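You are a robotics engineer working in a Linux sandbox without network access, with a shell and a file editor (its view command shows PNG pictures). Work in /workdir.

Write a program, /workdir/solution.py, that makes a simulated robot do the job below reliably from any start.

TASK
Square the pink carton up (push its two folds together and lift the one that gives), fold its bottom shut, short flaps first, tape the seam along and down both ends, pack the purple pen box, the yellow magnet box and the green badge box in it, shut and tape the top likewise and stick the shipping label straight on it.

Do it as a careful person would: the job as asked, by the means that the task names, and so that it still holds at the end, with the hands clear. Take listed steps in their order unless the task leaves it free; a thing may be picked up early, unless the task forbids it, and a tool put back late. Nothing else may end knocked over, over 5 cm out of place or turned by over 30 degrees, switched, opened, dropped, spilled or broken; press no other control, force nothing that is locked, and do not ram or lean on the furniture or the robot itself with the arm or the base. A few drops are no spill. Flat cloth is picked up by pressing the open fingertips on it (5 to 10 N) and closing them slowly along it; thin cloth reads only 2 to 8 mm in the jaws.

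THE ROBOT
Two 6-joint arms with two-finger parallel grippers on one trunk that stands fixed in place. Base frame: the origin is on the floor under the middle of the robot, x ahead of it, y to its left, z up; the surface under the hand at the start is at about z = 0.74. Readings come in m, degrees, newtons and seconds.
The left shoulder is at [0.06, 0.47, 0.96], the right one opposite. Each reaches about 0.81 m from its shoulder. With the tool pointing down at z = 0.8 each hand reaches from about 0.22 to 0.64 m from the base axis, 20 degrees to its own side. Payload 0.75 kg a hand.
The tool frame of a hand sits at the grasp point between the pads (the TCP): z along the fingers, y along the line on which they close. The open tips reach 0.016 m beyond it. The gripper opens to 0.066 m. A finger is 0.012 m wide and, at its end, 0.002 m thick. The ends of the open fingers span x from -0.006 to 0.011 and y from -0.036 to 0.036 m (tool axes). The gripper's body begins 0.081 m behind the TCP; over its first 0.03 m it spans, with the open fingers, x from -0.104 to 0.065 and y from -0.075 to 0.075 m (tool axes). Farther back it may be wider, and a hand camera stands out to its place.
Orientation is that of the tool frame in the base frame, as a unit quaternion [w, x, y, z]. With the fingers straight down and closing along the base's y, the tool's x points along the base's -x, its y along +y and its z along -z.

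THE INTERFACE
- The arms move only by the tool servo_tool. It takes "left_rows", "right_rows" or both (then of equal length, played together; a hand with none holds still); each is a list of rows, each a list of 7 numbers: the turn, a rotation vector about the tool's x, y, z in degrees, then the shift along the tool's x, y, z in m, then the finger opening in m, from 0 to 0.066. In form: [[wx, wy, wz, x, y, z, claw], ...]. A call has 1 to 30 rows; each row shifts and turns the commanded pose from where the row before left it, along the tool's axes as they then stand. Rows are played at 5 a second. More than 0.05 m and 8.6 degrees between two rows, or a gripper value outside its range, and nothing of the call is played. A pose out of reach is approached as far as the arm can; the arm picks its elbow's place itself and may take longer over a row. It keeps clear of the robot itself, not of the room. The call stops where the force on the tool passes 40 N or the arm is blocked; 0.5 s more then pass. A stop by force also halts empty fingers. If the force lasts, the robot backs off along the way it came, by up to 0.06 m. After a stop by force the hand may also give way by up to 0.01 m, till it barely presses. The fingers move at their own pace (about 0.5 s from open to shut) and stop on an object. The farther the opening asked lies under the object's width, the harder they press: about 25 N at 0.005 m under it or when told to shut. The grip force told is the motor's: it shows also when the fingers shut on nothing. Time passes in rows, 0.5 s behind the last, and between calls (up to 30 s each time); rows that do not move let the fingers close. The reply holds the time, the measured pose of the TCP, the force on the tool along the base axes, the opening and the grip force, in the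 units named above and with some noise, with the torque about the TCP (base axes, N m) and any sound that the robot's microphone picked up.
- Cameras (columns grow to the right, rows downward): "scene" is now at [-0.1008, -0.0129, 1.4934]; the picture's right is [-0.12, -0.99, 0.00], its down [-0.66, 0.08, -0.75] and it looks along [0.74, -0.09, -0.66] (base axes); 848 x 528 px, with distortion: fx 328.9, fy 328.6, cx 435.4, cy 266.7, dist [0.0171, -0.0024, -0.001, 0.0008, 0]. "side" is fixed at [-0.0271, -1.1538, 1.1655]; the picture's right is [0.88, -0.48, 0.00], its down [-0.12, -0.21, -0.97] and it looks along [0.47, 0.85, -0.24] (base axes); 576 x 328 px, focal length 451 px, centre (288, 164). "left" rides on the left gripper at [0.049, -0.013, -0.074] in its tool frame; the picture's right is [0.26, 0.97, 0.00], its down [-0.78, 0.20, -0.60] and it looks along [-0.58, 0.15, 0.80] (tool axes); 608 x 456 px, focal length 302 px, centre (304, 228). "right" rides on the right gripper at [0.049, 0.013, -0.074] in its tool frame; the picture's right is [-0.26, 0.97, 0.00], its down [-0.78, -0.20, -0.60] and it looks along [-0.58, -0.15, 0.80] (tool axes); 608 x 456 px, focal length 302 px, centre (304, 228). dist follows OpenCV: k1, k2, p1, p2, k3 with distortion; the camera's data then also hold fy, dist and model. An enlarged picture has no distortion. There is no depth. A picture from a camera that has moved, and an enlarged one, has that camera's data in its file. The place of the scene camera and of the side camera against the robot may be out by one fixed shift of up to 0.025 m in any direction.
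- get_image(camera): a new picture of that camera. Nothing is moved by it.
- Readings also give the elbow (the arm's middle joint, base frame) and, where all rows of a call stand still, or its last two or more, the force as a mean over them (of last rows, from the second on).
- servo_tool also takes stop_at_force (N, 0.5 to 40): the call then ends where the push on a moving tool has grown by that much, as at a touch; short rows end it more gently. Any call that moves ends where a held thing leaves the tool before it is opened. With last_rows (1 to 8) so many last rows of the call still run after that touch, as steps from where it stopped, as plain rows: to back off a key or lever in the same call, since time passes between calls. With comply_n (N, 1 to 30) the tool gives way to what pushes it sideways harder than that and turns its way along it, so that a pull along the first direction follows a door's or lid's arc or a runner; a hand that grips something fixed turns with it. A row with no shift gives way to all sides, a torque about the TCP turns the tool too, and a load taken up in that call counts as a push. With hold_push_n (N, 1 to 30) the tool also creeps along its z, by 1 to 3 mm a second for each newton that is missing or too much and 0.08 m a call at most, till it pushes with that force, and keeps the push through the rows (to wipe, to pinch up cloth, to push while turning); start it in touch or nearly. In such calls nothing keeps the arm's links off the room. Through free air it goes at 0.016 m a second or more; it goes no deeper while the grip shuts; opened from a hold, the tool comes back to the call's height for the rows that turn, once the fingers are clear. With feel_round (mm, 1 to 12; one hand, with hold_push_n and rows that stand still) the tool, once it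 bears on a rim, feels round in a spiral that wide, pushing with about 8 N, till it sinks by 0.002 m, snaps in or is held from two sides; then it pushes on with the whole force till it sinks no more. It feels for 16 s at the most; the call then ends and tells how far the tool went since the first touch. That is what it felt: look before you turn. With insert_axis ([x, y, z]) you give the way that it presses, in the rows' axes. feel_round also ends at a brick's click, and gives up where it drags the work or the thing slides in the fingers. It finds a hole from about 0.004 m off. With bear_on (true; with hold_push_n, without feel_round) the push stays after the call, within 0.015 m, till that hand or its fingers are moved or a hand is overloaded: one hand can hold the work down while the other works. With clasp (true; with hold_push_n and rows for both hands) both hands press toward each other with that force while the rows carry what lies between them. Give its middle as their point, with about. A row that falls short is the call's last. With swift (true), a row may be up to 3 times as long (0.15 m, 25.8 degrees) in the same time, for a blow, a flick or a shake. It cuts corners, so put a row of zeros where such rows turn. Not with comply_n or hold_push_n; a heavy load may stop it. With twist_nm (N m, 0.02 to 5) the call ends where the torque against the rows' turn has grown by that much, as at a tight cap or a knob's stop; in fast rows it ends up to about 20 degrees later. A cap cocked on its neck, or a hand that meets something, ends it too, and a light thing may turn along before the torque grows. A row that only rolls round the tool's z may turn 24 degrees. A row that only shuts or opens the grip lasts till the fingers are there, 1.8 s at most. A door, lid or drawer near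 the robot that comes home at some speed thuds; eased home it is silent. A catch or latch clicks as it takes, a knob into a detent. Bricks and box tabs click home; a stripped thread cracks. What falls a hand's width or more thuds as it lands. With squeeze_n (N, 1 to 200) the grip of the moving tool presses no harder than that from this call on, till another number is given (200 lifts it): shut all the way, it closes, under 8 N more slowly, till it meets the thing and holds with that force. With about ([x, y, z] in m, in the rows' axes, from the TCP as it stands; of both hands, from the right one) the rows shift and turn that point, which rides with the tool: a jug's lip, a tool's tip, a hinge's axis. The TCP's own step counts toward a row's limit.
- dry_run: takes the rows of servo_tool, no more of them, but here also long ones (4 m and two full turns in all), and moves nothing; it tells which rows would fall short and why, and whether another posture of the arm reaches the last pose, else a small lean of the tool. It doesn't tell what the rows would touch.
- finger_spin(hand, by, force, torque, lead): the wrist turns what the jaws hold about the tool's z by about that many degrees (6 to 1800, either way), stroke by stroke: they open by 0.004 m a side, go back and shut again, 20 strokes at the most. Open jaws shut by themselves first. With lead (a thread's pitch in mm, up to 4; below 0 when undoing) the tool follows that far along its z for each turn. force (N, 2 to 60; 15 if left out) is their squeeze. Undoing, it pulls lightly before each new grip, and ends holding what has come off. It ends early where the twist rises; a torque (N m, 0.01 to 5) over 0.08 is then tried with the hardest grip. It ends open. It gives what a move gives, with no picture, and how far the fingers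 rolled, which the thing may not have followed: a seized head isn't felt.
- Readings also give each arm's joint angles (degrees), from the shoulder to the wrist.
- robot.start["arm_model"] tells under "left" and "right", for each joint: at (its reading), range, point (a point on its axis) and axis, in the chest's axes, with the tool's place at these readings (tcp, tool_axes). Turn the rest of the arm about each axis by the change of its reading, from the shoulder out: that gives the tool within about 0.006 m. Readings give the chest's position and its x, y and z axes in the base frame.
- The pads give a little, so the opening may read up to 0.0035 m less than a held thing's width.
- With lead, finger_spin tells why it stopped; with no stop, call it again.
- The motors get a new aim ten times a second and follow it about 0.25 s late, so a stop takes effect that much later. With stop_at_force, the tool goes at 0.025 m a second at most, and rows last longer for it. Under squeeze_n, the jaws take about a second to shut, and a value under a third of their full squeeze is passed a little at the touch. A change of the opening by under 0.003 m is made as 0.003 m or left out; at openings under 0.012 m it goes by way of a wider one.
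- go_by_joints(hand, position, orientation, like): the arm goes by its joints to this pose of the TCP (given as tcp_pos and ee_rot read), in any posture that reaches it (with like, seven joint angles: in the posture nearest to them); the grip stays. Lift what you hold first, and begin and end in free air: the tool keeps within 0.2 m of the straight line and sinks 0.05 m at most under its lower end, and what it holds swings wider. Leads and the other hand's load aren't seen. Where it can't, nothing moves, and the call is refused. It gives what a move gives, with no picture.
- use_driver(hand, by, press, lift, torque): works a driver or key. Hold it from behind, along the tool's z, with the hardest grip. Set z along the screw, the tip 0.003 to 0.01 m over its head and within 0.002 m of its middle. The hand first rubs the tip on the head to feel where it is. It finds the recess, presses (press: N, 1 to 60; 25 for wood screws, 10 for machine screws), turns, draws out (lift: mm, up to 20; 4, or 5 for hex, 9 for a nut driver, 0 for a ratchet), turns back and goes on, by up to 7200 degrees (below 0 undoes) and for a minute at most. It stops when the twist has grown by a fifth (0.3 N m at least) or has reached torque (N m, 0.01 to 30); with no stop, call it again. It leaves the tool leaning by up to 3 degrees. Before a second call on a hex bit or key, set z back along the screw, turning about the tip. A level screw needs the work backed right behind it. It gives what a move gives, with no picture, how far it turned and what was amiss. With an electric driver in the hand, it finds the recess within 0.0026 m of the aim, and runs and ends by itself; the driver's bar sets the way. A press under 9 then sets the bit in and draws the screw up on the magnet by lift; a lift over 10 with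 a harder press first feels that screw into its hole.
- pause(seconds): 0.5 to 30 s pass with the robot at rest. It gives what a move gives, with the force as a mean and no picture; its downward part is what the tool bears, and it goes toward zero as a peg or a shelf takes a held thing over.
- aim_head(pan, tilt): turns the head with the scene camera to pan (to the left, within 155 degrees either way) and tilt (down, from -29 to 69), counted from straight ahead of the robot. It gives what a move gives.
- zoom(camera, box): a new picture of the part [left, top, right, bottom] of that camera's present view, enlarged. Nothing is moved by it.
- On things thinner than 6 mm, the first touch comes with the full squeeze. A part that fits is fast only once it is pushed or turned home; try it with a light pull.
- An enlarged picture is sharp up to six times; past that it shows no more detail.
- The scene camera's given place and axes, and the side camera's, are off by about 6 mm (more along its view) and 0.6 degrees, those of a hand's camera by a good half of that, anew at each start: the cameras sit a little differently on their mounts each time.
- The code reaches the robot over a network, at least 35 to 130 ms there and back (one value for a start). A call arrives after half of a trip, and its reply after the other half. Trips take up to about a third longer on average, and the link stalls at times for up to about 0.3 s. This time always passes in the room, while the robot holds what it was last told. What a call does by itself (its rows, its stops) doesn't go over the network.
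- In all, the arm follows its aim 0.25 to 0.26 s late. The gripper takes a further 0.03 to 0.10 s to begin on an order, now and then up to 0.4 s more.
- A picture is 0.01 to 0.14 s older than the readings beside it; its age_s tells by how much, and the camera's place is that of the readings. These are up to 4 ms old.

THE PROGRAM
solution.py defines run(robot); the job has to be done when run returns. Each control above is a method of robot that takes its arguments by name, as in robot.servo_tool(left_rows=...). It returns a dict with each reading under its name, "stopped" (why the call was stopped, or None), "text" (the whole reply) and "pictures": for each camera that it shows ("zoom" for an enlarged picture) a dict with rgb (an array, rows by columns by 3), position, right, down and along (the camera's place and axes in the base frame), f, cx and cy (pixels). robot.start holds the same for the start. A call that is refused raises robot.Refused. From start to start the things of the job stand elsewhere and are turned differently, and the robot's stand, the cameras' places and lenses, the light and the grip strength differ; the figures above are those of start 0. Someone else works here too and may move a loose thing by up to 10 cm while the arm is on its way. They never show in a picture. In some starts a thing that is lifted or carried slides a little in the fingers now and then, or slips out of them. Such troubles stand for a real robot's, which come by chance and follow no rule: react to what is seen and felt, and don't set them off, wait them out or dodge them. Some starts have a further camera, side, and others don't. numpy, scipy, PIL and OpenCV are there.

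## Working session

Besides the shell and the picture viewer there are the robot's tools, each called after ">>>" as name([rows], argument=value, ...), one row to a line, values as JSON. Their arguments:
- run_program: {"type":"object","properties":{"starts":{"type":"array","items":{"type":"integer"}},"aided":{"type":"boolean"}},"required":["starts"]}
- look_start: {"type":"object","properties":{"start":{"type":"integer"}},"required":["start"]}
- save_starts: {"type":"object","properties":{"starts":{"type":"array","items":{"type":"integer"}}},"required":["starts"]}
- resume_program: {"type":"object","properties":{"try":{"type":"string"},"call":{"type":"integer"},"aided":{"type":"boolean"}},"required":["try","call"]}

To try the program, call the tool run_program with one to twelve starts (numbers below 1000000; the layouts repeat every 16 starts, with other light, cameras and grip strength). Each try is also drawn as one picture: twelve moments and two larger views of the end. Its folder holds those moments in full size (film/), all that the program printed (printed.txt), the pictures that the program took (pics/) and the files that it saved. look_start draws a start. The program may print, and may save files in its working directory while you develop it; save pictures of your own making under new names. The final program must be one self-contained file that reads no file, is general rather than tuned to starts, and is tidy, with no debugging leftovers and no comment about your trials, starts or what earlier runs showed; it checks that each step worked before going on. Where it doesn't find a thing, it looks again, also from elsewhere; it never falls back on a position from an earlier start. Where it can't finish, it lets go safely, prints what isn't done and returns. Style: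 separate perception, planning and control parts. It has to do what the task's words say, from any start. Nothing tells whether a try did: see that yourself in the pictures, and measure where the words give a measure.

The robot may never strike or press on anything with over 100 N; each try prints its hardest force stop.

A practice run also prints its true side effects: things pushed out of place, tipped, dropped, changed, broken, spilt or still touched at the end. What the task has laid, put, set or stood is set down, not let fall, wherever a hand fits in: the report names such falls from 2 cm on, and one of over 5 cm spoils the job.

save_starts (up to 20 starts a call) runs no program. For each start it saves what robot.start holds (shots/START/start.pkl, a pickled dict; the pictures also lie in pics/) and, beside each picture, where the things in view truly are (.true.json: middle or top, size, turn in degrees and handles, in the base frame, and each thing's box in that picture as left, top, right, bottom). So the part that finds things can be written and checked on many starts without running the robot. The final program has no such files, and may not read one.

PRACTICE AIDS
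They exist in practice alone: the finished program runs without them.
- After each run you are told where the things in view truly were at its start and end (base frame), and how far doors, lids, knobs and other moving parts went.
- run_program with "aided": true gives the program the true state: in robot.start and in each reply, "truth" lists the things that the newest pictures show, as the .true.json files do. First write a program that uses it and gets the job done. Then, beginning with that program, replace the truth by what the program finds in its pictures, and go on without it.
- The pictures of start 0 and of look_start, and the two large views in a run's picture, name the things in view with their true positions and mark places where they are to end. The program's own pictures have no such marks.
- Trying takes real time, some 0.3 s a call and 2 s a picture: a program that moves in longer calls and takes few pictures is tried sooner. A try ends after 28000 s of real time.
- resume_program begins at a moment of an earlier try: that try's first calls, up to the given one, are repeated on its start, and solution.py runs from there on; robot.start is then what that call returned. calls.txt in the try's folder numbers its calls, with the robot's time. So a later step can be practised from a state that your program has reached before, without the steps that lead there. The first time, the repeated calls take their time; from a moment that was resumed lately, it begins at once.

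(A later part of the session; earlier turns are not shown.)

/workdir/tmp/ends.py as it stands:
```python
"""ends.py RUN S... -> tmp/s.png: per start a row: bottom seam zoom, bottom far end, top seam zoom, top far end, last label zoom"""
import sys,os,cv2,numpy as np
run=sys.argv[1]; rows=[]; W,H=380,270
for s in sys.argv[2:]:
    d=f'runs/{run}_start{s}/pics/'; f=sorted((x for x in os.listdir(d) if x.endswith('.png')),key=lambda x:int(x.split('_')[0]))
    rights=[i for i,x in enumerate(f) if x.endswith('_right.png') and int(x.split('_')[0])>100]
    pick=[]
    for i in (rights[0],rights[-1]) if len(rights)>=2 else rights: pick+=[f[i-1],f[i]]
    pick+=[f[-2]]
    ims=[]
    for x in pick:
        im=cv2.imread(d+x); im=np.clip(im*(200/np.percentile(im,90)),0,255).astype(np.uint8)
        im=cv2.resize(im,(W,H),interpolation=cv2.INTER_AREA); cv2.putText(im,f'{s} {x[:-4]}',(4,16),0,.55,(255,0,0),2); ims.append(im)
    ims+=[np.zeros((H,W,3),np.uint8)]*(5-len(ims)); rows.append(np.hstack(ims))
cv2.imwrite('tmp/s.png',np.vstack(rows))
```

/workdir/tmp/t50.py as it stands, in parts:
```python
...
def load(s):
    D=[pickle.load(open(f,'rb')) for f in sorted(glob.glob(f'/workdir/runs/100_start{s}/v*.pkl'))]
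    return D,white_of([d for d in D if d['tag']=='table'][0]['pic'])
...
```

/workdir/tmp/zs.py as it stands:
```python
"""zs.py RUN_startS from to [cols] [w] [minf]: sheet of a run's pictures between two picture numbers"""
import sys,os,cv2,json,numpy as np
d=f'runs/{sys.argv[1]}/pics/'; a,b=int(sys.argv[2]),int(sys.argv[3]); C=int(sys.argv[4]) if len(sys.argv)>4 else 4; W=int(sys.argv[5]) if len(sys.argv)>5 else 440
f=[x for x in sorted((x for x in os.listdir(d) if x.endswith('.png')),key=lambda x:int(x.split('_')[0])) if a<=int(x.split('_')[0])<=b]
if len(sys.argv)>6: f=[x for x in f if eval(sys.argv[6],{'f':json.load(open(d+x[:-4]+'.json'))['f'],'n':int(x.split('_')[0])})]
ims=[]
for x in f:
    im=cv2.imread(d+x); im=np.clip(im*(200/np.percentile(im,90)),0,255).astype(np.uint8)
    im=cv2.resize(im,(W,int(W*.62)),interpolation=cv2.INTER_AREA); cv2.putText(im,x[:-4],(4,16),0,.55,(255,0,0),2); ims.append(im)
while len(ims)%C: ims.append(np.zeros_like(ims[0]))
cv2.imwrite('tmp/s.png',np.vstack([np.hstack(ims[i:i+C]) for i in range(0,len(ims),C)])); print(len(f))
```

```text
truly, at the start (base frame, m): pink carton middle [0.461, -0.084, 0.742], turned -97.0 degrees; purple pen box middle [0.489, 0.245, 0.755], turned -160.0 degrees; pink carton inside top [0.417, -0.079, 0.828], turned -97.0 degrees; yellow magnet box middle [0.353, 0.112, 0.756], turned 101.0 degrees; green badge box middle [0.497, 0.152, 0.758], turned 174.0 degrees; shipping label middle [0.648, 0.115, 0.815], turned -118.0 degrees; pink carton left bottom flap middle [0.376, -0.038, 0.749], turned to 0.0 degrees (shut 90.0, open 0.0); pink carton front bottom flap middle [0.368, -0.073, 0.742], turned to 0.0 degrees (shut 90.0, open 0.0); pink carton back bottom flap middle [0.347, -0.241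, 0.752], turned to 0.0 degrees (shut 90.0, open 0.0); pink carton left wall middle [0.466, -0.05, 0.749], turned to 2.0 degrees (shut 90.0, open 0.0); pink carton right bottom flap middle [0.346, -0.277, 0.745], turned to -0.0 degrees (shut 90.0, open 0.0); label feeder middle [0.671, 0.103, 0.777], turned -118.0 degrees; pink carton back wall middle [0.44, -0.253, 0.752], turned to 178.0 degrees (shut 90.0, open 0.0); pink carton left top flap middle [0.555, -0.061, 0.749], turned to 0.0 degrees (shut 90.0, open 0.0); pink carton front top flap middle [0.554, -0.096, 0.742], turned to 0.0 degrees (shut 90.0, open 0.0); pink carton back top flap middle [0.533, -0.265, 0.752], turned to 0.0 degrees (shut 90.0, open 0.0)
truly, at the end (base frame, m): pink carton middle [0.374, -0.176, 0.792], turned 159.0 degrees; purple pen box middle [0.359, -0.118, 0.762], turned 158.0 degrees; pink carton inside top [0.405, -0.095, 0.748], turned 159.0 degrees; yellow magnet box middle [0.363, -0.041, 0.763], turned 158.0 degrees; green badge box middle [0.44, -0.069, 0.764], turned 160.0 degrees; shipping label middle [0.39, -0.132, 0.845], turned -111.0 degrees; teal tape gun middle [0.479, -0.558, 0.769], turned 8.0 degrees; pink carton front top flap middle [0.389, -0.136, 0.843], turned to 90.3 degrees (shut 90.0, open 0.0)
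truly, parts that move: pink carton left bottom flap turns from 90 (shut) to 0 (open) degrees: 0 at the start, 0 to 150.8 on the way, 89.7 at the end; pink carton front bottom flap turns from 90 (shut) to 0 (open) degrees: 0 at the start, -38.4 to 90.4 on the way, 90 at the end; pink carton back bottom flap turns from 90 (shut) to 0 (open) degrees: 0 at the start, -35.8 to 90.5 on the way, 90 at the end; pink carton left wall turns from 90 (shut) to 0 (open) degrees: 2 at the start, 2 to 135 on the way, 87.7 at the end; pink carton right bottom flap turns from 90 (shut) to 0 (open) degrees: -0 at the start, -0 to 159 on the way, 89.7 at the end; pink carton back wall turns from 90 (shut) to 0 (open) degrees: 178 at the start, 45 to 178 on the way, 92.3 at the end; pink carton left top flap turns from 90 (shut) to 0 (open) degrees: 0 at the start, 0 to 158.1 on the way, 96.5 at the end; pink carton front top flap turns from 90 (shut) to 0 (open) degrees: 0 at the start, -44.7 to 90.4 on the way, 90.3 at the end
Setback: stopped in row 3 (left hand): the held thing left the tool; the commanded pose is now the measured one
Setback: the tape has torn
The carton is packed, taped and labelled.

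start 140: the program ran to its end; ended at 1048 s after 577 calls; force stops 0; side effects: none; picture: runs/150_start140/film.png
truly, at the start (base frame, m): pink carton middle [0.475, -0.061, 0.742], turned -92.0 degrees; purple pen box middle [0.539, 0.237, 0.755], turned -154.0 degrees; pink carton inside top [0.43, -0.06, 0.828], turned -92.0 degrees; yellow magnet box middle [0.369, 0.138, 0.756], turned -79.0 degrees; green badge box middle [0.468, 0.104, 0.758], turned -174.0 degrees; shipping label middle [0.707, 0.169, 0.815], turned -59.0 degrees; pink carton left bottom flap middle [0.386, -0.024, 0.749], turned to 0.0 degrees (shut 90.0, open 0.0); pink carton front bottom flap middle [0.381, -0.059, 0.742], turned to 0.0 degrees (shut 90.0, open 0.0); pink carton left wall middle [0.476, -0.026, 0.749], turned to 2.0 degrees (shut 90.0, open 0.0); pink carton back bottom flap middle [0.377, -0.229, 0.752], turned to 0.0 degrees (shut 90.0, open 0.0); pink carton right bottom flap middle [0.38, -0.264, 0.745], turned to -0.0 degrees (shut 90.0, open 0.0); pink carton back wall middle [0.471, -0.231, 0.752], turned to 178.0 degrees (shut 90.0, open 0.0); pink carton left top flap middle [0.566, -0.029, 0.749], turned to 0.0 degrees (shut 90.0, open 0.0); pink carton right wall middle [0.47, -0.267, 0.745], turned to 2.0 degrees (shut 90.0, open 0.0); pink carton front top flap middle [0.569, -0.064, 0.742], turned to 0.0 degrees (shut 90.0, open 0.0); pink carton back top flap middle [0.564, -0.234, 0.752], turned to 0.0 degrees (shut 90.0, open 0.0)
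truly, at the end (base frame, m): pink carton middle [0.371, -0.181, 0.792], turned 157.0 degrees; purple pen box middle [0.353, -0.126, 0.762], turned 158.0 degrees; pink carton inside top [0.405, -0.101, 0.748], turned 157.0 degrees; yellow magnet box middle [0.362, -0.042, 0.763], turned -23.0 degrees; green badge box middle [0.436, -0.075, 0.764], turned 155.0 degrees; shipping label middle [0.388, -0.133, 0.845], turned -111.0 degrees; teal tape gun middle [0.536, -0.459, 0.769], turned 9.0 degrees; pink carton front top flap middle [0.388, -0.141, 0.843], turned to 90.2 degrees (shut 90.0, open 0.0)
truly, parts that move: pink carton left bottom flap turns from 90 (shut) to 0 (open) degrees: 0 at the start, 0 to 150.6 on the way, 89.7 at the end; pink carton front bottom flap turns from 90 (shut) to 0 (open) degrees: 0 at the start, -38.6 to 90.3 on the way, 90 at the end; pink carton left wall turns from 90 (shut) to 0 (open) degrees: 2 at the start, 2 to 135 on the way, 87.7 at the end; pink carton back bottom flap turns from 90 (shut) to 0 (open) degrees: 0 at the start, -42.7 to 90.5 on the way, 90 at the end; pink carton right bottom flap turns from 90 (shut) to 0 (open) degrees: -0 at the start, -0 to 159.2 on the way, 89.7 at the end; pink carton back wall turns from 90 (shut) to 0 (open) degrees: 178 at the start, 45 to 178 on the way, 92.3 at the end; pink carton left top flap turns from 90 (shut) to 0 (open) degrees: 0 at the start, -0.1 to 158.1 on the way, 96.5 at the end; pink carton right wall turns from 90 (shut) to 0 (open) degrees: 2 at the start, 2 to 135 on the way, 87.7 at the end
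Setback: the green box has moved
The carton is packed, taped and labelled.

start 141: the program ran to its end; ended at 964 s after 533 calls; force stops 0; side effects: none; picture: runs/150_start141/film.png
truly, at the start (base frame, m): pink carton middle [0.47, -0.055, 0.742], turned -90.0 degrees; purple pen box middle [0.456, 0.25, 0.755], turned 31.0 degrees; pink carton inside top [0.425, -0.055, 0.828], turned -90.0 degrees; yellow magnet box middle [0.355, 0.136, 0.756], turned 7.0 degrees; green badge box middle [0.515, 0.128, 0.758], turned -87.0 degrees; shipping label middle [0.6, 0.17, 0.815], turned -90.0 degrees; pink carton back bottom flap middle [0.376, -0.225, 0.752], turned to 0.0 degrees (shut 90.0, open 0.0); pink carton front bottom flap middle [0.376, -0.055, 0.742], turned to 0.0 degrees (shut 90.0, open 0.0); pink carton left bottom flap middle [0.38, -0.02, 0.749], turned to 0.0 degrees (shut 90.0, open 0.0); pink carton right bottom flap middle [0.38, -0.26, 0.745], turned to -0.0 degrees (shut 90.0, open 0.0); pink carton back wall middle [0.47, -0.225, 0.752], turned to 178.0 degrees (shut 90.0, open 0.0); pink carton left wall middle [0.47, -0.02, 0.749], turned to 2.0 degrees (shut 90.0, open 0.0); pink carton back top flap middle [0.564, -0.225, 0.752], turned to 0.0 degrees (shut 90.0, open 0.0); pink carton front top flap middle [0.564, -0.055, 0.742], turned to 0.0 degrees (shut 90.0, open 0.0); pink carton left top flap middle [0.56, -0.02, 0.749], turned to 0.0 degrees (shut 90.0, open 0.0); label feeder middle [0.626, 0.17, 0.777], turned -90.0 degrees
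truly, at the end (base frame, m): pink carton middle [0.362, -0.19, 0.792], turned 157.0 degrees; purple pen box middle [0.345, -0.135, 0.762], turned -24.0 degrees; pink carton inside top [0.395, -0.11, 0.748], turned 157.0 degrees; yellow magnet box middle [0.355, -0.055, 0.763], turned -23.0 degrees; green badge box middle [0.424, -0.081, 0.764], turned -24.0 degrees; shipping label middle [0.378, -0.144, 0.845], turned -112.0 degrees; teal tape gun middle [0.504, -0.461, 0.769], turned 14.0 degrees; pink carton front top flap middle [0.378, -0.15, 0.843], turned to 90.2 degrees (shut 90.0, open 0.0); pink carton left top flap middle [0.465, -0.141, 0.834], turned to 96.6 degrees (shut 90.0, open 0.0)
truly, parts that move: pink carton back bottom flap turns from 90 (shut) to 0 (open) degrees: 0 at the start, -37.5 to 90.4 on the way, 90 at the end; pink carton front bottom flap turns from 90 (shut) to 0 (open) degrees: 0 at the start, -40.8 to 90.4 on the way, 90 at the end; pink carton left bottom flap turns from 90 (shut) to 0 (open) degrees: 0 at the start, 0 to 147.6 on the way, 89.7 at the end; pink carton right bottom flap turns from 90 (shut) to 0 (open) degrees: -0 at the start, -0 to 159 on the way, 89.7 at the end; pink carton back wall turns from 90 (shut) to 0 (open) degrees: 178 at the start, 45 to 178 on the way, 92.2 at the end; pink carton left wall turns from 90 (shut) to 0 (open) degrees: 2 at the start, 2 to 135 on the way, 87.8 at the end; pink carton back top flap turns from 90 (shut) to 0 (open) degrees: 0 at the start, -43 to 90.3 on the way, 90.2 at the end; pink carton front top flap turns from 90 (shut) to 0 (open) degrees: 0 at the start, -44.5 to 90.4 on the way, 90.2 at the end
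The carton is packed, taped and labelled.

start 142: the program ran to its end; ended at 1064 s after 589 calls; force stops 0; side effects: none; picture: runs/150_start142/film.png
truly, at the start (base frame, m): pink carton middle [0.505, -0.141, 0.742], turned -89.0 degrees; purple pen box middle [0.379, 0.194, 0.755], turned -136.0 degrees; pink carton inside top [0.46, -0.142, 0.828], turned -89.0 degrees; yellow magnet box middle [0.391, 0.042, 0.756], turned -74.0 degrees; green badge box middle [0.498, 0.21, 0.758], turned -166.0 degrees; shipping label middle [0.623, 0.123, 0.815], turned -118.0 degrees; pink carton left bottom flap middle [0.415, -0.107, 0.749], turned to 0.0 degrees (shut 90.0, open 0.0); pink carton front bottom flap middle [0.411, -0.142, 0.742], turned to 0.0 degrees (shut 90.0, open 0.0); pink carton left wall middle [0.504, -0.106, 0.749], turned to 2.0 degrees (shut 90.0, open 0.0); pink carton back bottom flap middle [0.413, -0.312, 0.752], turned to 0.0 degrees (shut 90.0, open 0.0); pink carton back wall middle [0.507, -0.311, 0.752], turned to 178.0 degrees (shut 90.0, open 0.0); pink carton left top flap middle [0.594, -0.105, 0.749], turned to 0.0 degrees (shut 90.0, open 0.0); pink carton front top flap middle [0.599, -0.14, 0.742], turned to 0.0 degrees (shut 90.0, open 0.0); pink carton back top flap middle [0.6, -0.31, 0.752], turned to 0.0 degrees (shut 90.0, open 0.0); label feeder middle [0.646, 0.111, 0.777], turned -118.0 degrees; teal tape gun middle [0.494, -0.516, 0.769], turned 10.0 degrees
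truly, at the end (base frame, m): pink carton middle [0.365, -0.185, 0.792], turned 156.0 degrees; purple pen box middle [0.354, -0.121, 0.762], turned 154.0 degrees; pink carton inside top [0.401, -0.106, 0.748], turned 156.0 degrees; yellow magnet box middle [0.359, -0.045, 0.763], turned -25.0 degrees; green badge box middle [0.431, -0.081, 0.764], turned 155.0 degrees; shipping label middle [0.378, -0.141, 0.845], turned -114.0 degrees; teal tape gun middle [0.489, -0.515, 0.769], turned 11.0 degrees; pink carton front top flap middle [0.383, -0.146, 0.843], turned to 90.3 degrees (shut 90.0, open 0.0); pink carton left top flap middle [0.469, -0.139, 0.834], turned to 96.9 degrees (shut 90.0, open 0.0)
truly, parts that move: pink carton left bottom flap turns from 90 (shut) to 0 (open) degrees: 0 at the start, 0 to 151.1 on the way, 89.7 at the end; pink carton front bottom flap turns from 90 (shut) to 0 (open) degrees: 0 at the start, -38.4 to 90.3 on the way, 90 at the end; pink carton left wall turns from 90 (shut) to 0 (open) degrees: 2 at the start, 2 to 135 on the way, 87.7 at the end; pink carton back bottom flap turns from 90 (shut) to 0 (open) degrees: 0 at the start, -40.3 to 90.5 on the way, 90 at the end; pink carton back wall turns from 90 (shut) to 0 (open) degrees: 178 at the start, 45 to 178 on the way, 92.3 at the end; pink carton left top flap turns from 90 (shut) to 0 (open) degrees: 0 at the start, 0 to 158.8 on the way, 96.9 at the end; pink carton front top flap turns from 90 (shut) to 0 (open) degrees: 0 at the start, -42.6 to 90.5 on the way, 90.3 at the end; pink carton back top flap turns from 90 (shut) to 0 (open) degrees: 0 at the start, -49 to 90.3 on the way, 90.2 at the end
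Setback: the carton has slid away from the hand
The carton is packed, taped and labelled.

start 143: the program ran to its end; ended at 1006 s after 547 calls; force stops 0; side effects: none; picture: runs/150_start143/film.png
truly, at the start (base frame, m): pink carton middle [0.47, -0.105, 0.742], turned -90.0 degrees; purple pen box middle [0.453, 0.189, 0.755], turned 16.0 degrees; pink carton inside top [0.425, -0.105, 0.828], turned -90.0 degrees; yellow magnet box middle [0.379, 0.06, 0.756], turned 91.0 degrees; green badge box middle [0.477, 0.059, 0.758], turned 7.0 degrees; shipping label middle [0.6, 0.12, 0.815], turned -90.0 degrees; pink carton left bottom flap middle [0.38, -0.07, 0.749], turned to 0.0 degrees (shut 90.0, open 0.0); pink carton front bottom flap middle [0.376, -0.105, 0.742], turned to 0.0 degrees (shut 90.0, open 0.0); pink carton left wall middle [0.47, -0.07, 0.749], turned to 2.0 degrees (shut 90.0, open 0.0); pink carton back bottom flap middle [0.376, -0.275, 0.752], turned to 0.0 degrees (shut 90.0, open 0.0); pink carton right bottom flap middle [0.38, -0.31, 0.745], turned to -0.0 degrees (shut 90.0, open 0.0); pink carton back wall middle [0.47, -0.275, 0.752], turned to 178.0 degrees (shut 90.0, open 0.0); pink carton left top flap middle [0.56, -0.07, 0.749], turned to 0.0 degrees (shut 90.0, open 0.0); pink carton right wall middle [0.47, -0.31, 0.745], turned to 2.0 degrees (shut 90.0, open 0.0); pink carton front top flap middle [0.564, -0.105, 0.742], turned to 0.0 degrees (shut 90.0, open 0.0); pink carton back top flap middle [0.564, -0.275, 0.752], turned to 0.0 degrees (shut 90.0, open 0.0)
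truly, at the end (base frame, m): pink carton middle [0.359, -0.188, 0.792], turned 156.0 degrees; purple pen box middle [0.341, -0.134, 0.762], turned -23.0 degrees; pink carton inside top [0.394, -0.108, 0.748], turned 156.0 degrees; yellow magnet box middle [0.354, -0.052, 0.763], turned 157.0 degrees; green badge box middle [0.425, -0.083, 0.764], turned -24.0 degrees; shipping label middle [0.377, -0.139, 0.845], turned -113.0 degrees; teal tape gun middle [0.491, -0.505, 0.769], turned 7.0 degrees; pink carton front top flap middle [0.377, -0.148, 0.843], turned to 90.2 degrees (shut 90.0, open 0.0); pink carton left top flap middle [0.463, -0.14, 0.835], turned to 95.8 degrees (shut 90.0, open 0.0)
truly, parts that move: pink carton left bottom flap turns from 90 (shut) to 0 (open) degrees: 0 at the start, 0 to 150.9 on the way, 89.7 at the end; pink carton front bottom flap turns from 90 (shut) to 0 (open) degrees: 0 at the start, -37.6 to 90.3 on the way, 90 at the end; pink carton left wall turns from 90 (shut) to 0 (open) degrees: 2 at the start, 2 to 135 on the way, 87.7 at the end; pink carton back bottom flap turns from 90 (shut) to 0 (open) degrees: 0 at the start, -40.3 to 90.4 on the way, 90 at the end; pink carton right bottom flap turns from 90 (shut) to 0 (open) degrees: -0 at the start, -0 to 158.3 on the way, 89.7 at the end; pink carton back wall turns from 90 (shut) to 0 (open) degrees: 178 at the start, 45 to 178 on the way, 92.3 at the end; pink carton left top flap turns from 90 (shut) to 0 (open) degrees: 0 at the start, 0 to 157.1 on the way, 95.8 at the end; pink carton right wall turns from 90 (shut) to 0 (open) degrees: 2 at the start, 2 to 135 on the way, 87.7 at the end
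The carton is packed, taped and labelled.
```

```bash
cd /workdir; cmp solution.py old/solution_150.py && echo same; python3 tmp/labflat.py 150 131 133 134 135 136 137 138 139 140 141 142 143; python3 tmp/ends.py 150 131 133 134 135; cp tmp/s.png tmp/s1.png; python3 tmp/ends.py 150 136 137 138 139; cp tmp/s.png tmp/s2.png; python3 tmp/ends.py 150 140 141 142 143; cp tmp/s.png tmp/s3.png
```

```text
same
131 590_zoom.png 116.2 shade near 1.01 far 1.01 left [1.0, 1.0, 0.99, 0.99, 0.99]
133 613_zoom.png 110.7 shade near 0.99 far 1.01 left [1.01, 1.02, 1.0, 1.01, 1.03]
134 592_zoom.png 114.3 shade near 1.02 far 1.01 left [1.0, 0.99, 1.0, 1.0, 1.0]
135 719_zoom.png 112.1 shade near 1.03 far 1.03 left [1.01, 1.0, 1.0, 1.0, 1.0]
136 592_zoom.png 114.5 shade near 1.00 far 1.01 left [1.02, 0.99, 0.99, 1.02, 0.99]
137 598_zoom.png 113.3 shade near 0.97 far 1.00 left [1.01, 0.99, 1.0, 0.99, 1.01]
138 580_zoom.png 110.5 shade near 0.99 far 0.99 left [1.02, 1.04, 0.95, 1.05, 1.01]
139 733_zoom.png 113.4 shade near 1.00 far 0.99 left [1.0, 1.03, 0.99, 1.03, 1.01]
140 632_zoom.png 114.9 shade near 1.01 far 1.01 left [1.01, 1.03, 1.02, 1.01, 1.04]
141 587_zoom.png 114.0 shade near 1.01 far 1.03 left [1.01, 1.0, 1.02, 1.02, 1.0]
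142 644_zoom.png 113.2 shade near 0.99 far 1.01 left [1.06, 1.03, 1.0, 0.99, 1.0]
143 601_zoom.png 114.2 shade near 1.03 far 1.02 left [0.98, 0.97, 1.09, 0.99, 0.97]
```

View /workdir/tmp/s1.png

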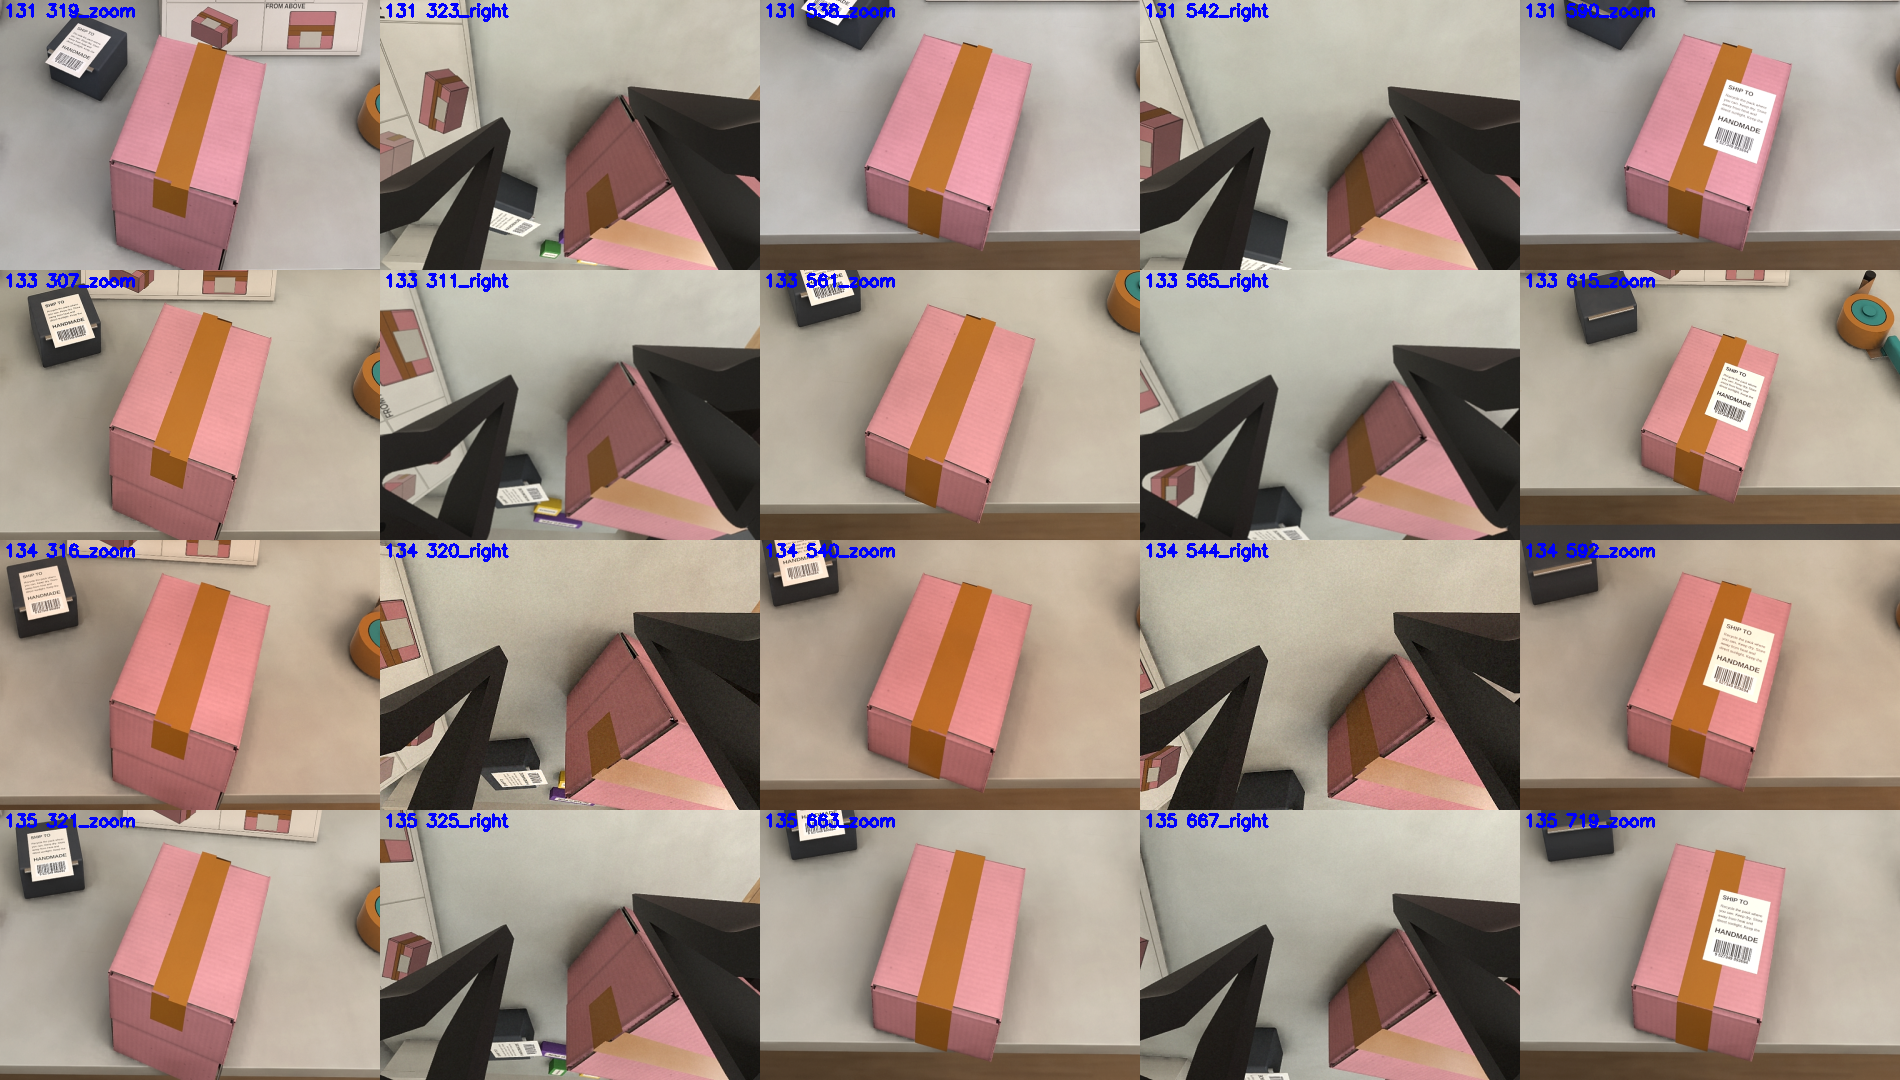

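View /workdir/tmp/s2.png

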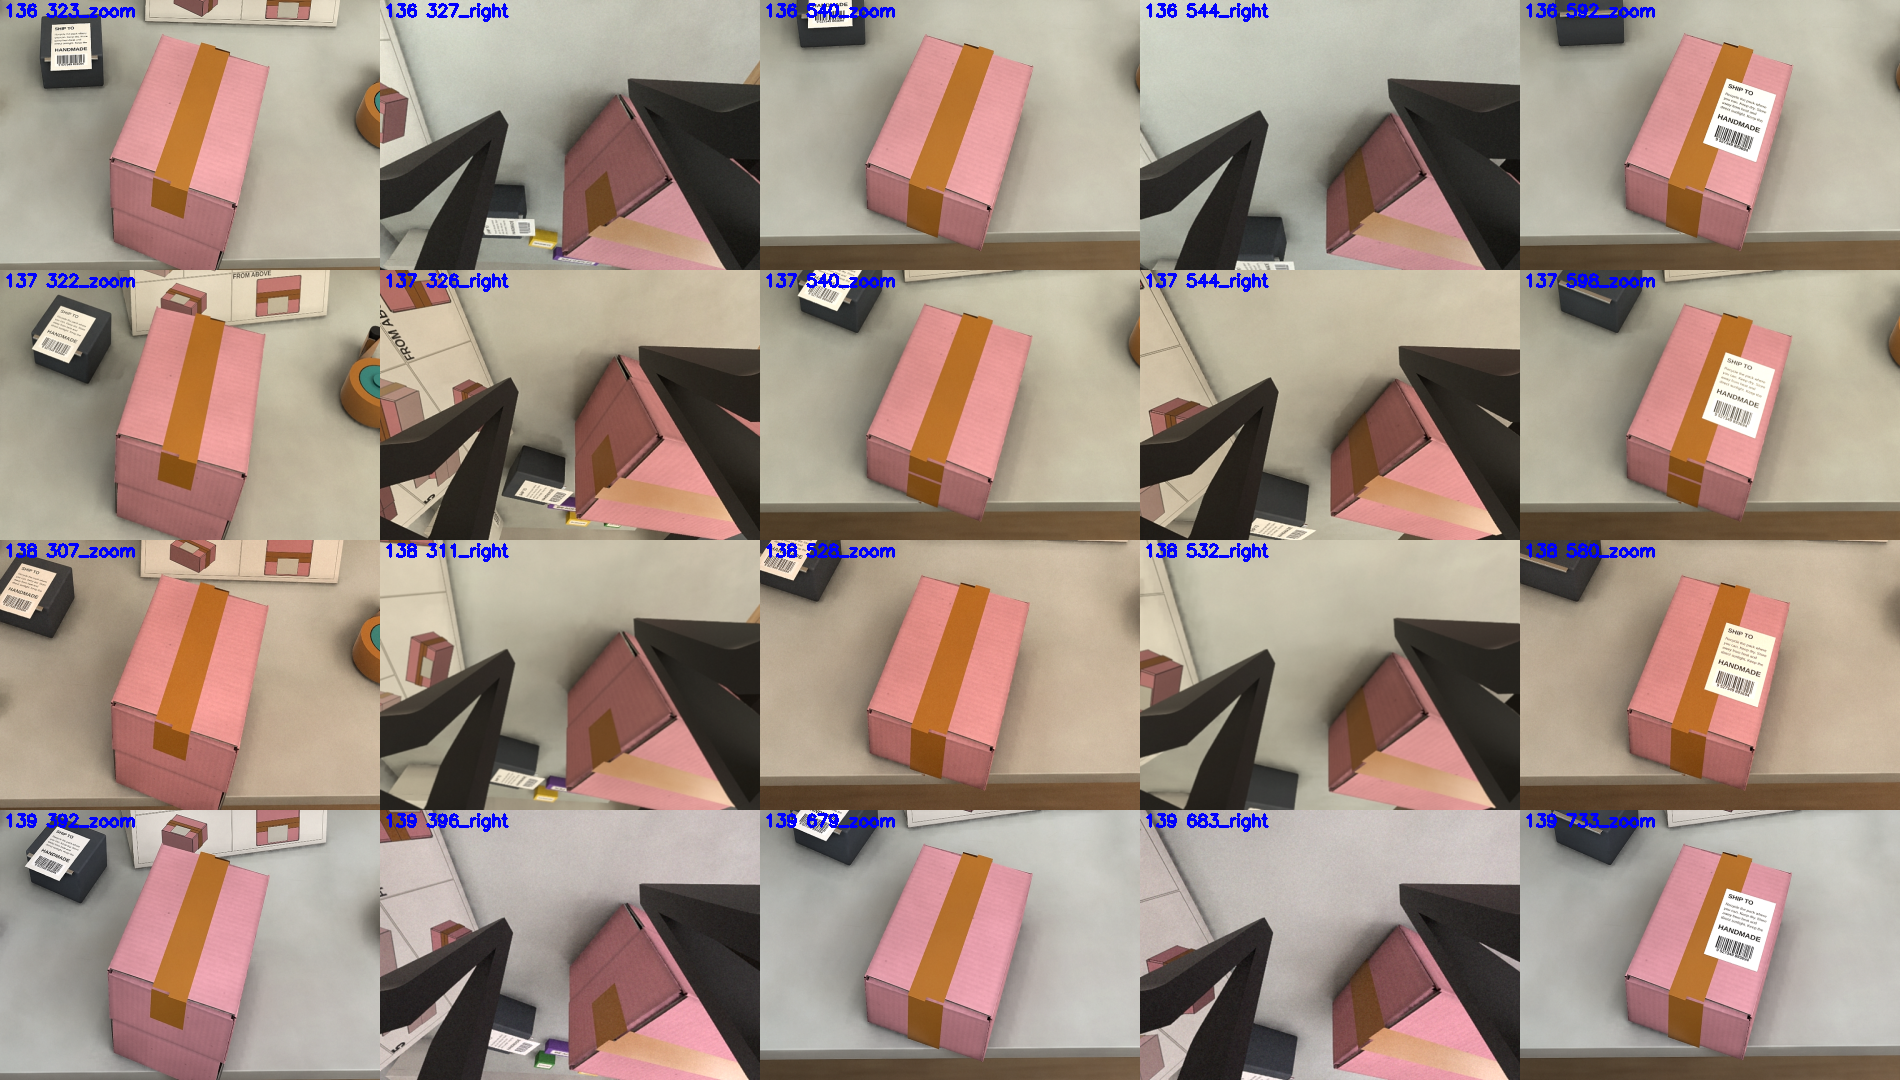

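View /workdir/tmp/s3.png

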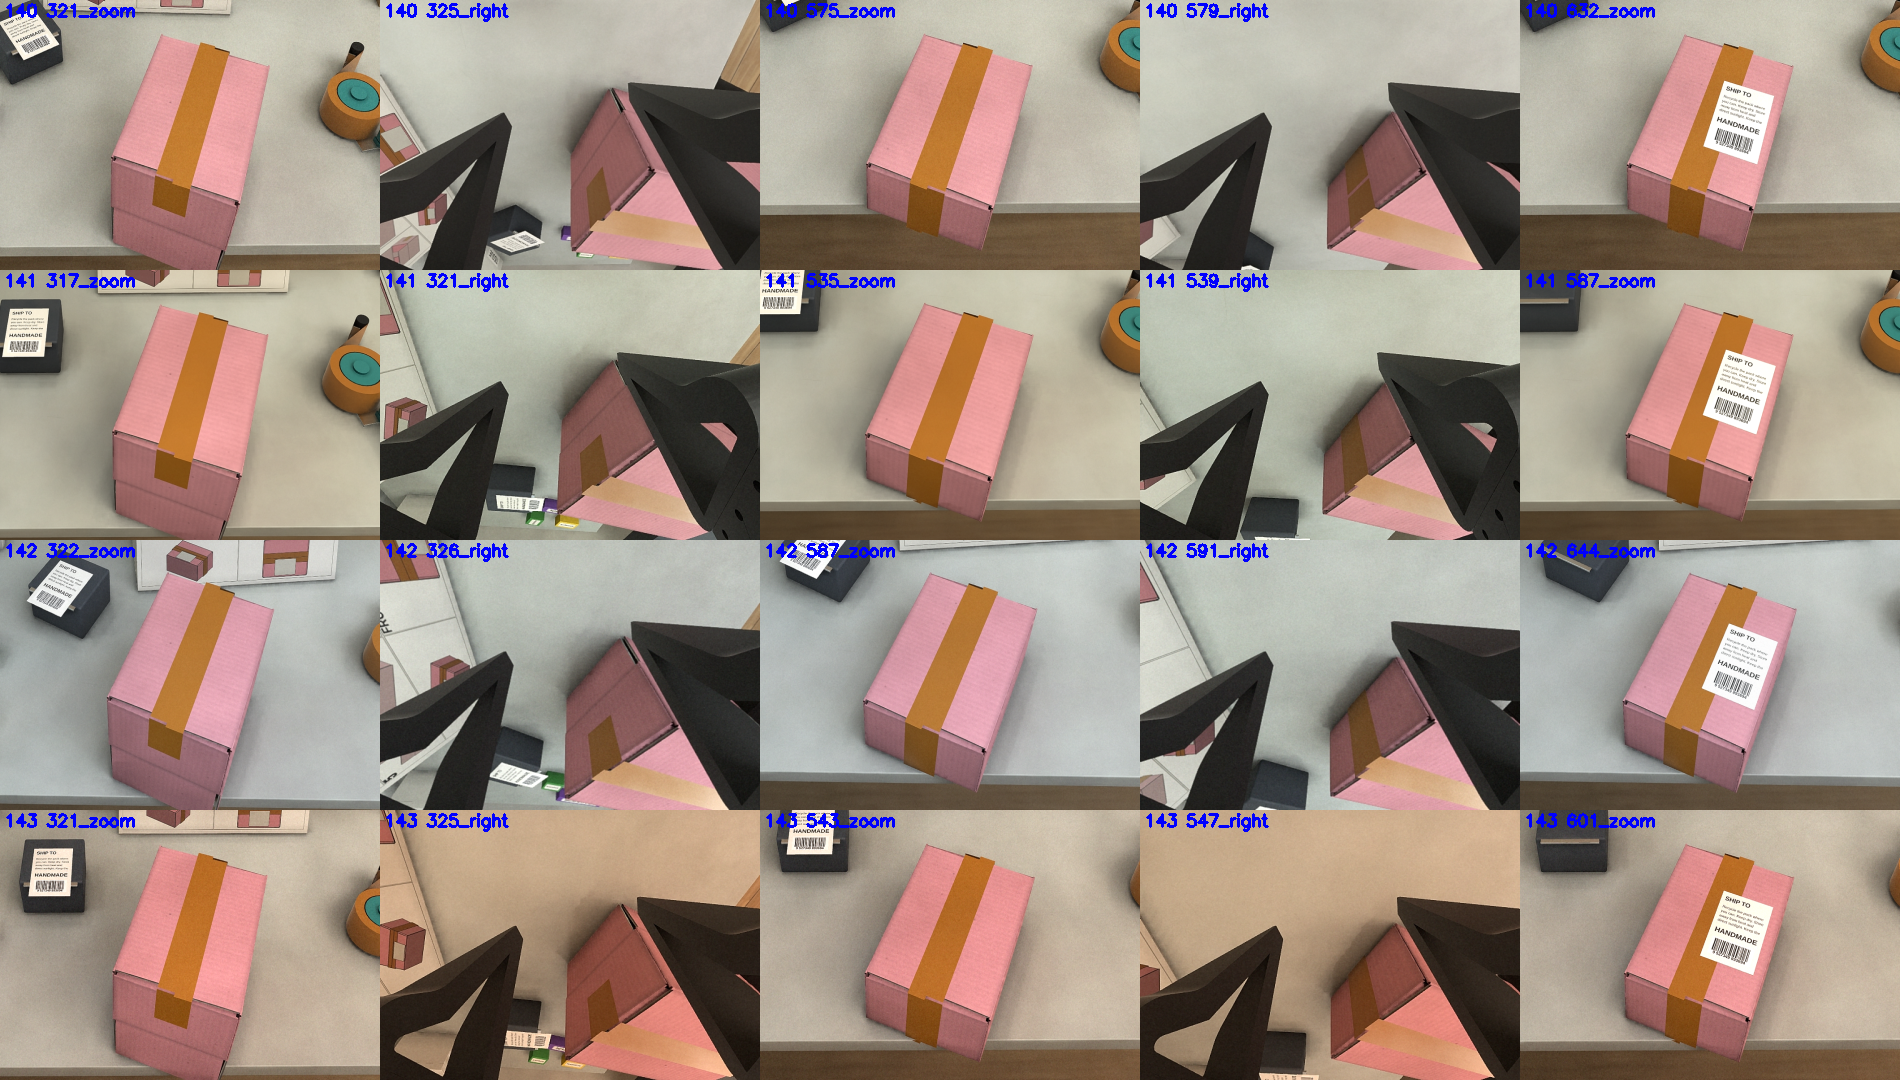

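```bash
cd /workdir; for s in 11 12 13; do for d in shots/$s shots/$((s+16)); do ls $d/pics/*.true.json $d/*.true.json 2>/dev/null | head -4; done; done | head; python3 - <<'E'
import glob,json
for s in (11,12,13):
    seen=set()
    for f in glob.glob(f'shots/{s}/**/*.true.json',recursive=True):
        d=json.load(open(f)); d=d if isinstance(d,list) else d.get('things',d)
        for t in d:
            if 'gun' in str(t.get('name','') if isinstance(t,dict) else t): seen.add(json.dumps({k:t[k] for k in t if k in('middle','turn','turned')}))
    print(s,seen)
E
grep -h "gun Place" runs/*_start{11,27,43,59,75,91,12,28,44,60,76,92,13,29,45,61,77,93}/log.txt 2>/dev/null | sed 's/.*gun Place/gun/' | cut -c1-90 | sort | uniq | head -20
python3 tmp/zs.py 150_start133 355 470 6 310; cp tmp/s.png tmp/s1.png; python3 tmp/zs.py 150_start139 60 190 6 310; cp tmp/s.png tmp/s2.png
```

```text
shots/11/pics/000_left.true.json
shots/11/pics/000_right.true.json
shots/11/pics/000_scene.true.json
shots/11/pics/000_side.true.json
shots/12/pics/000_left.true.json
shots/12/pics/000_right.true.json
shots/12/pics/000_scene.true.json
shots/12/pics/000_side.true.json
shots/28/pics/000_left.true.json
shots/28/pics/000_right.true.json
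11 set()
12 set()
13 set()
gun(middle=array([ 0.643, -0.495,  0.769]), yaw=8.522559364363202, size=None)
gun(middle=array([ 0.644, -0.494,  0.769]), yaw=8.59911090447466, size=None)
gun(middle=array([ 0.644, -0.544,  0.769]), yaw=8.69177346297581, size=None)
gun(middle=array([ 0.645, -0.546,  0.769]), yaw=8.268956639468058, size=None)
gun(middle=array([ 0.646, -0.544,  0.769]), yaw=9.276126457905637, size=None)
gun(middle=array([ 0.646, -0.546,  0.769]), yaw=8.678413523272443, size=None)
gun(middle=array([ 0.647, -0.497,  0.769]), yaw=8.55934252350136, size=None)
gun(middle=array([ 0.647, -0.497,  0.769]), yaw=8.594406157933452, size=None)
gun(middle=array([ 0.647, -0.544,  0.769]), yaw=8.996495862732514, size=None)
gun(middle=array([ 0.647, -0.544,  0.769]), yaw=9.040038569300496, size=None)
gun(middle=array([ 0.697, -0.489,  0.769]), yaw=8.96309037729594, size=None)
gun(middle=array([ 0.697, -0.49 ,  0.769]), yaw=9.081527225554828, size=None)
gun(middle=array([ 0.697, -0.49 ,  0.769]), yaw=9.107834715162623, size=None)
gun(middle=array([ 0.697, -0.49 ,  0.769]), yaw=9.156891630434544, size=None)
gun(middle=array([ 0.697, -0.491,  0.769]), yaw=8.827371607267196, size=None)
gun(middle=array([ 0.698, -0.488,  0.769]), yaw=9.10129553897168, size=None)
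gun(middle=array([ 0.698, -0.488,  0.769]), yaw=9.119391484386373, size=None)
gun(middle=array([ 0.698, -0.49 ,  0.769]), yaw=9.387221069640539, size=None)
gun(middle=array([ 0.698, -0.491,  0.769]), yaw=9.056550255194658, size=None)
27
23
```

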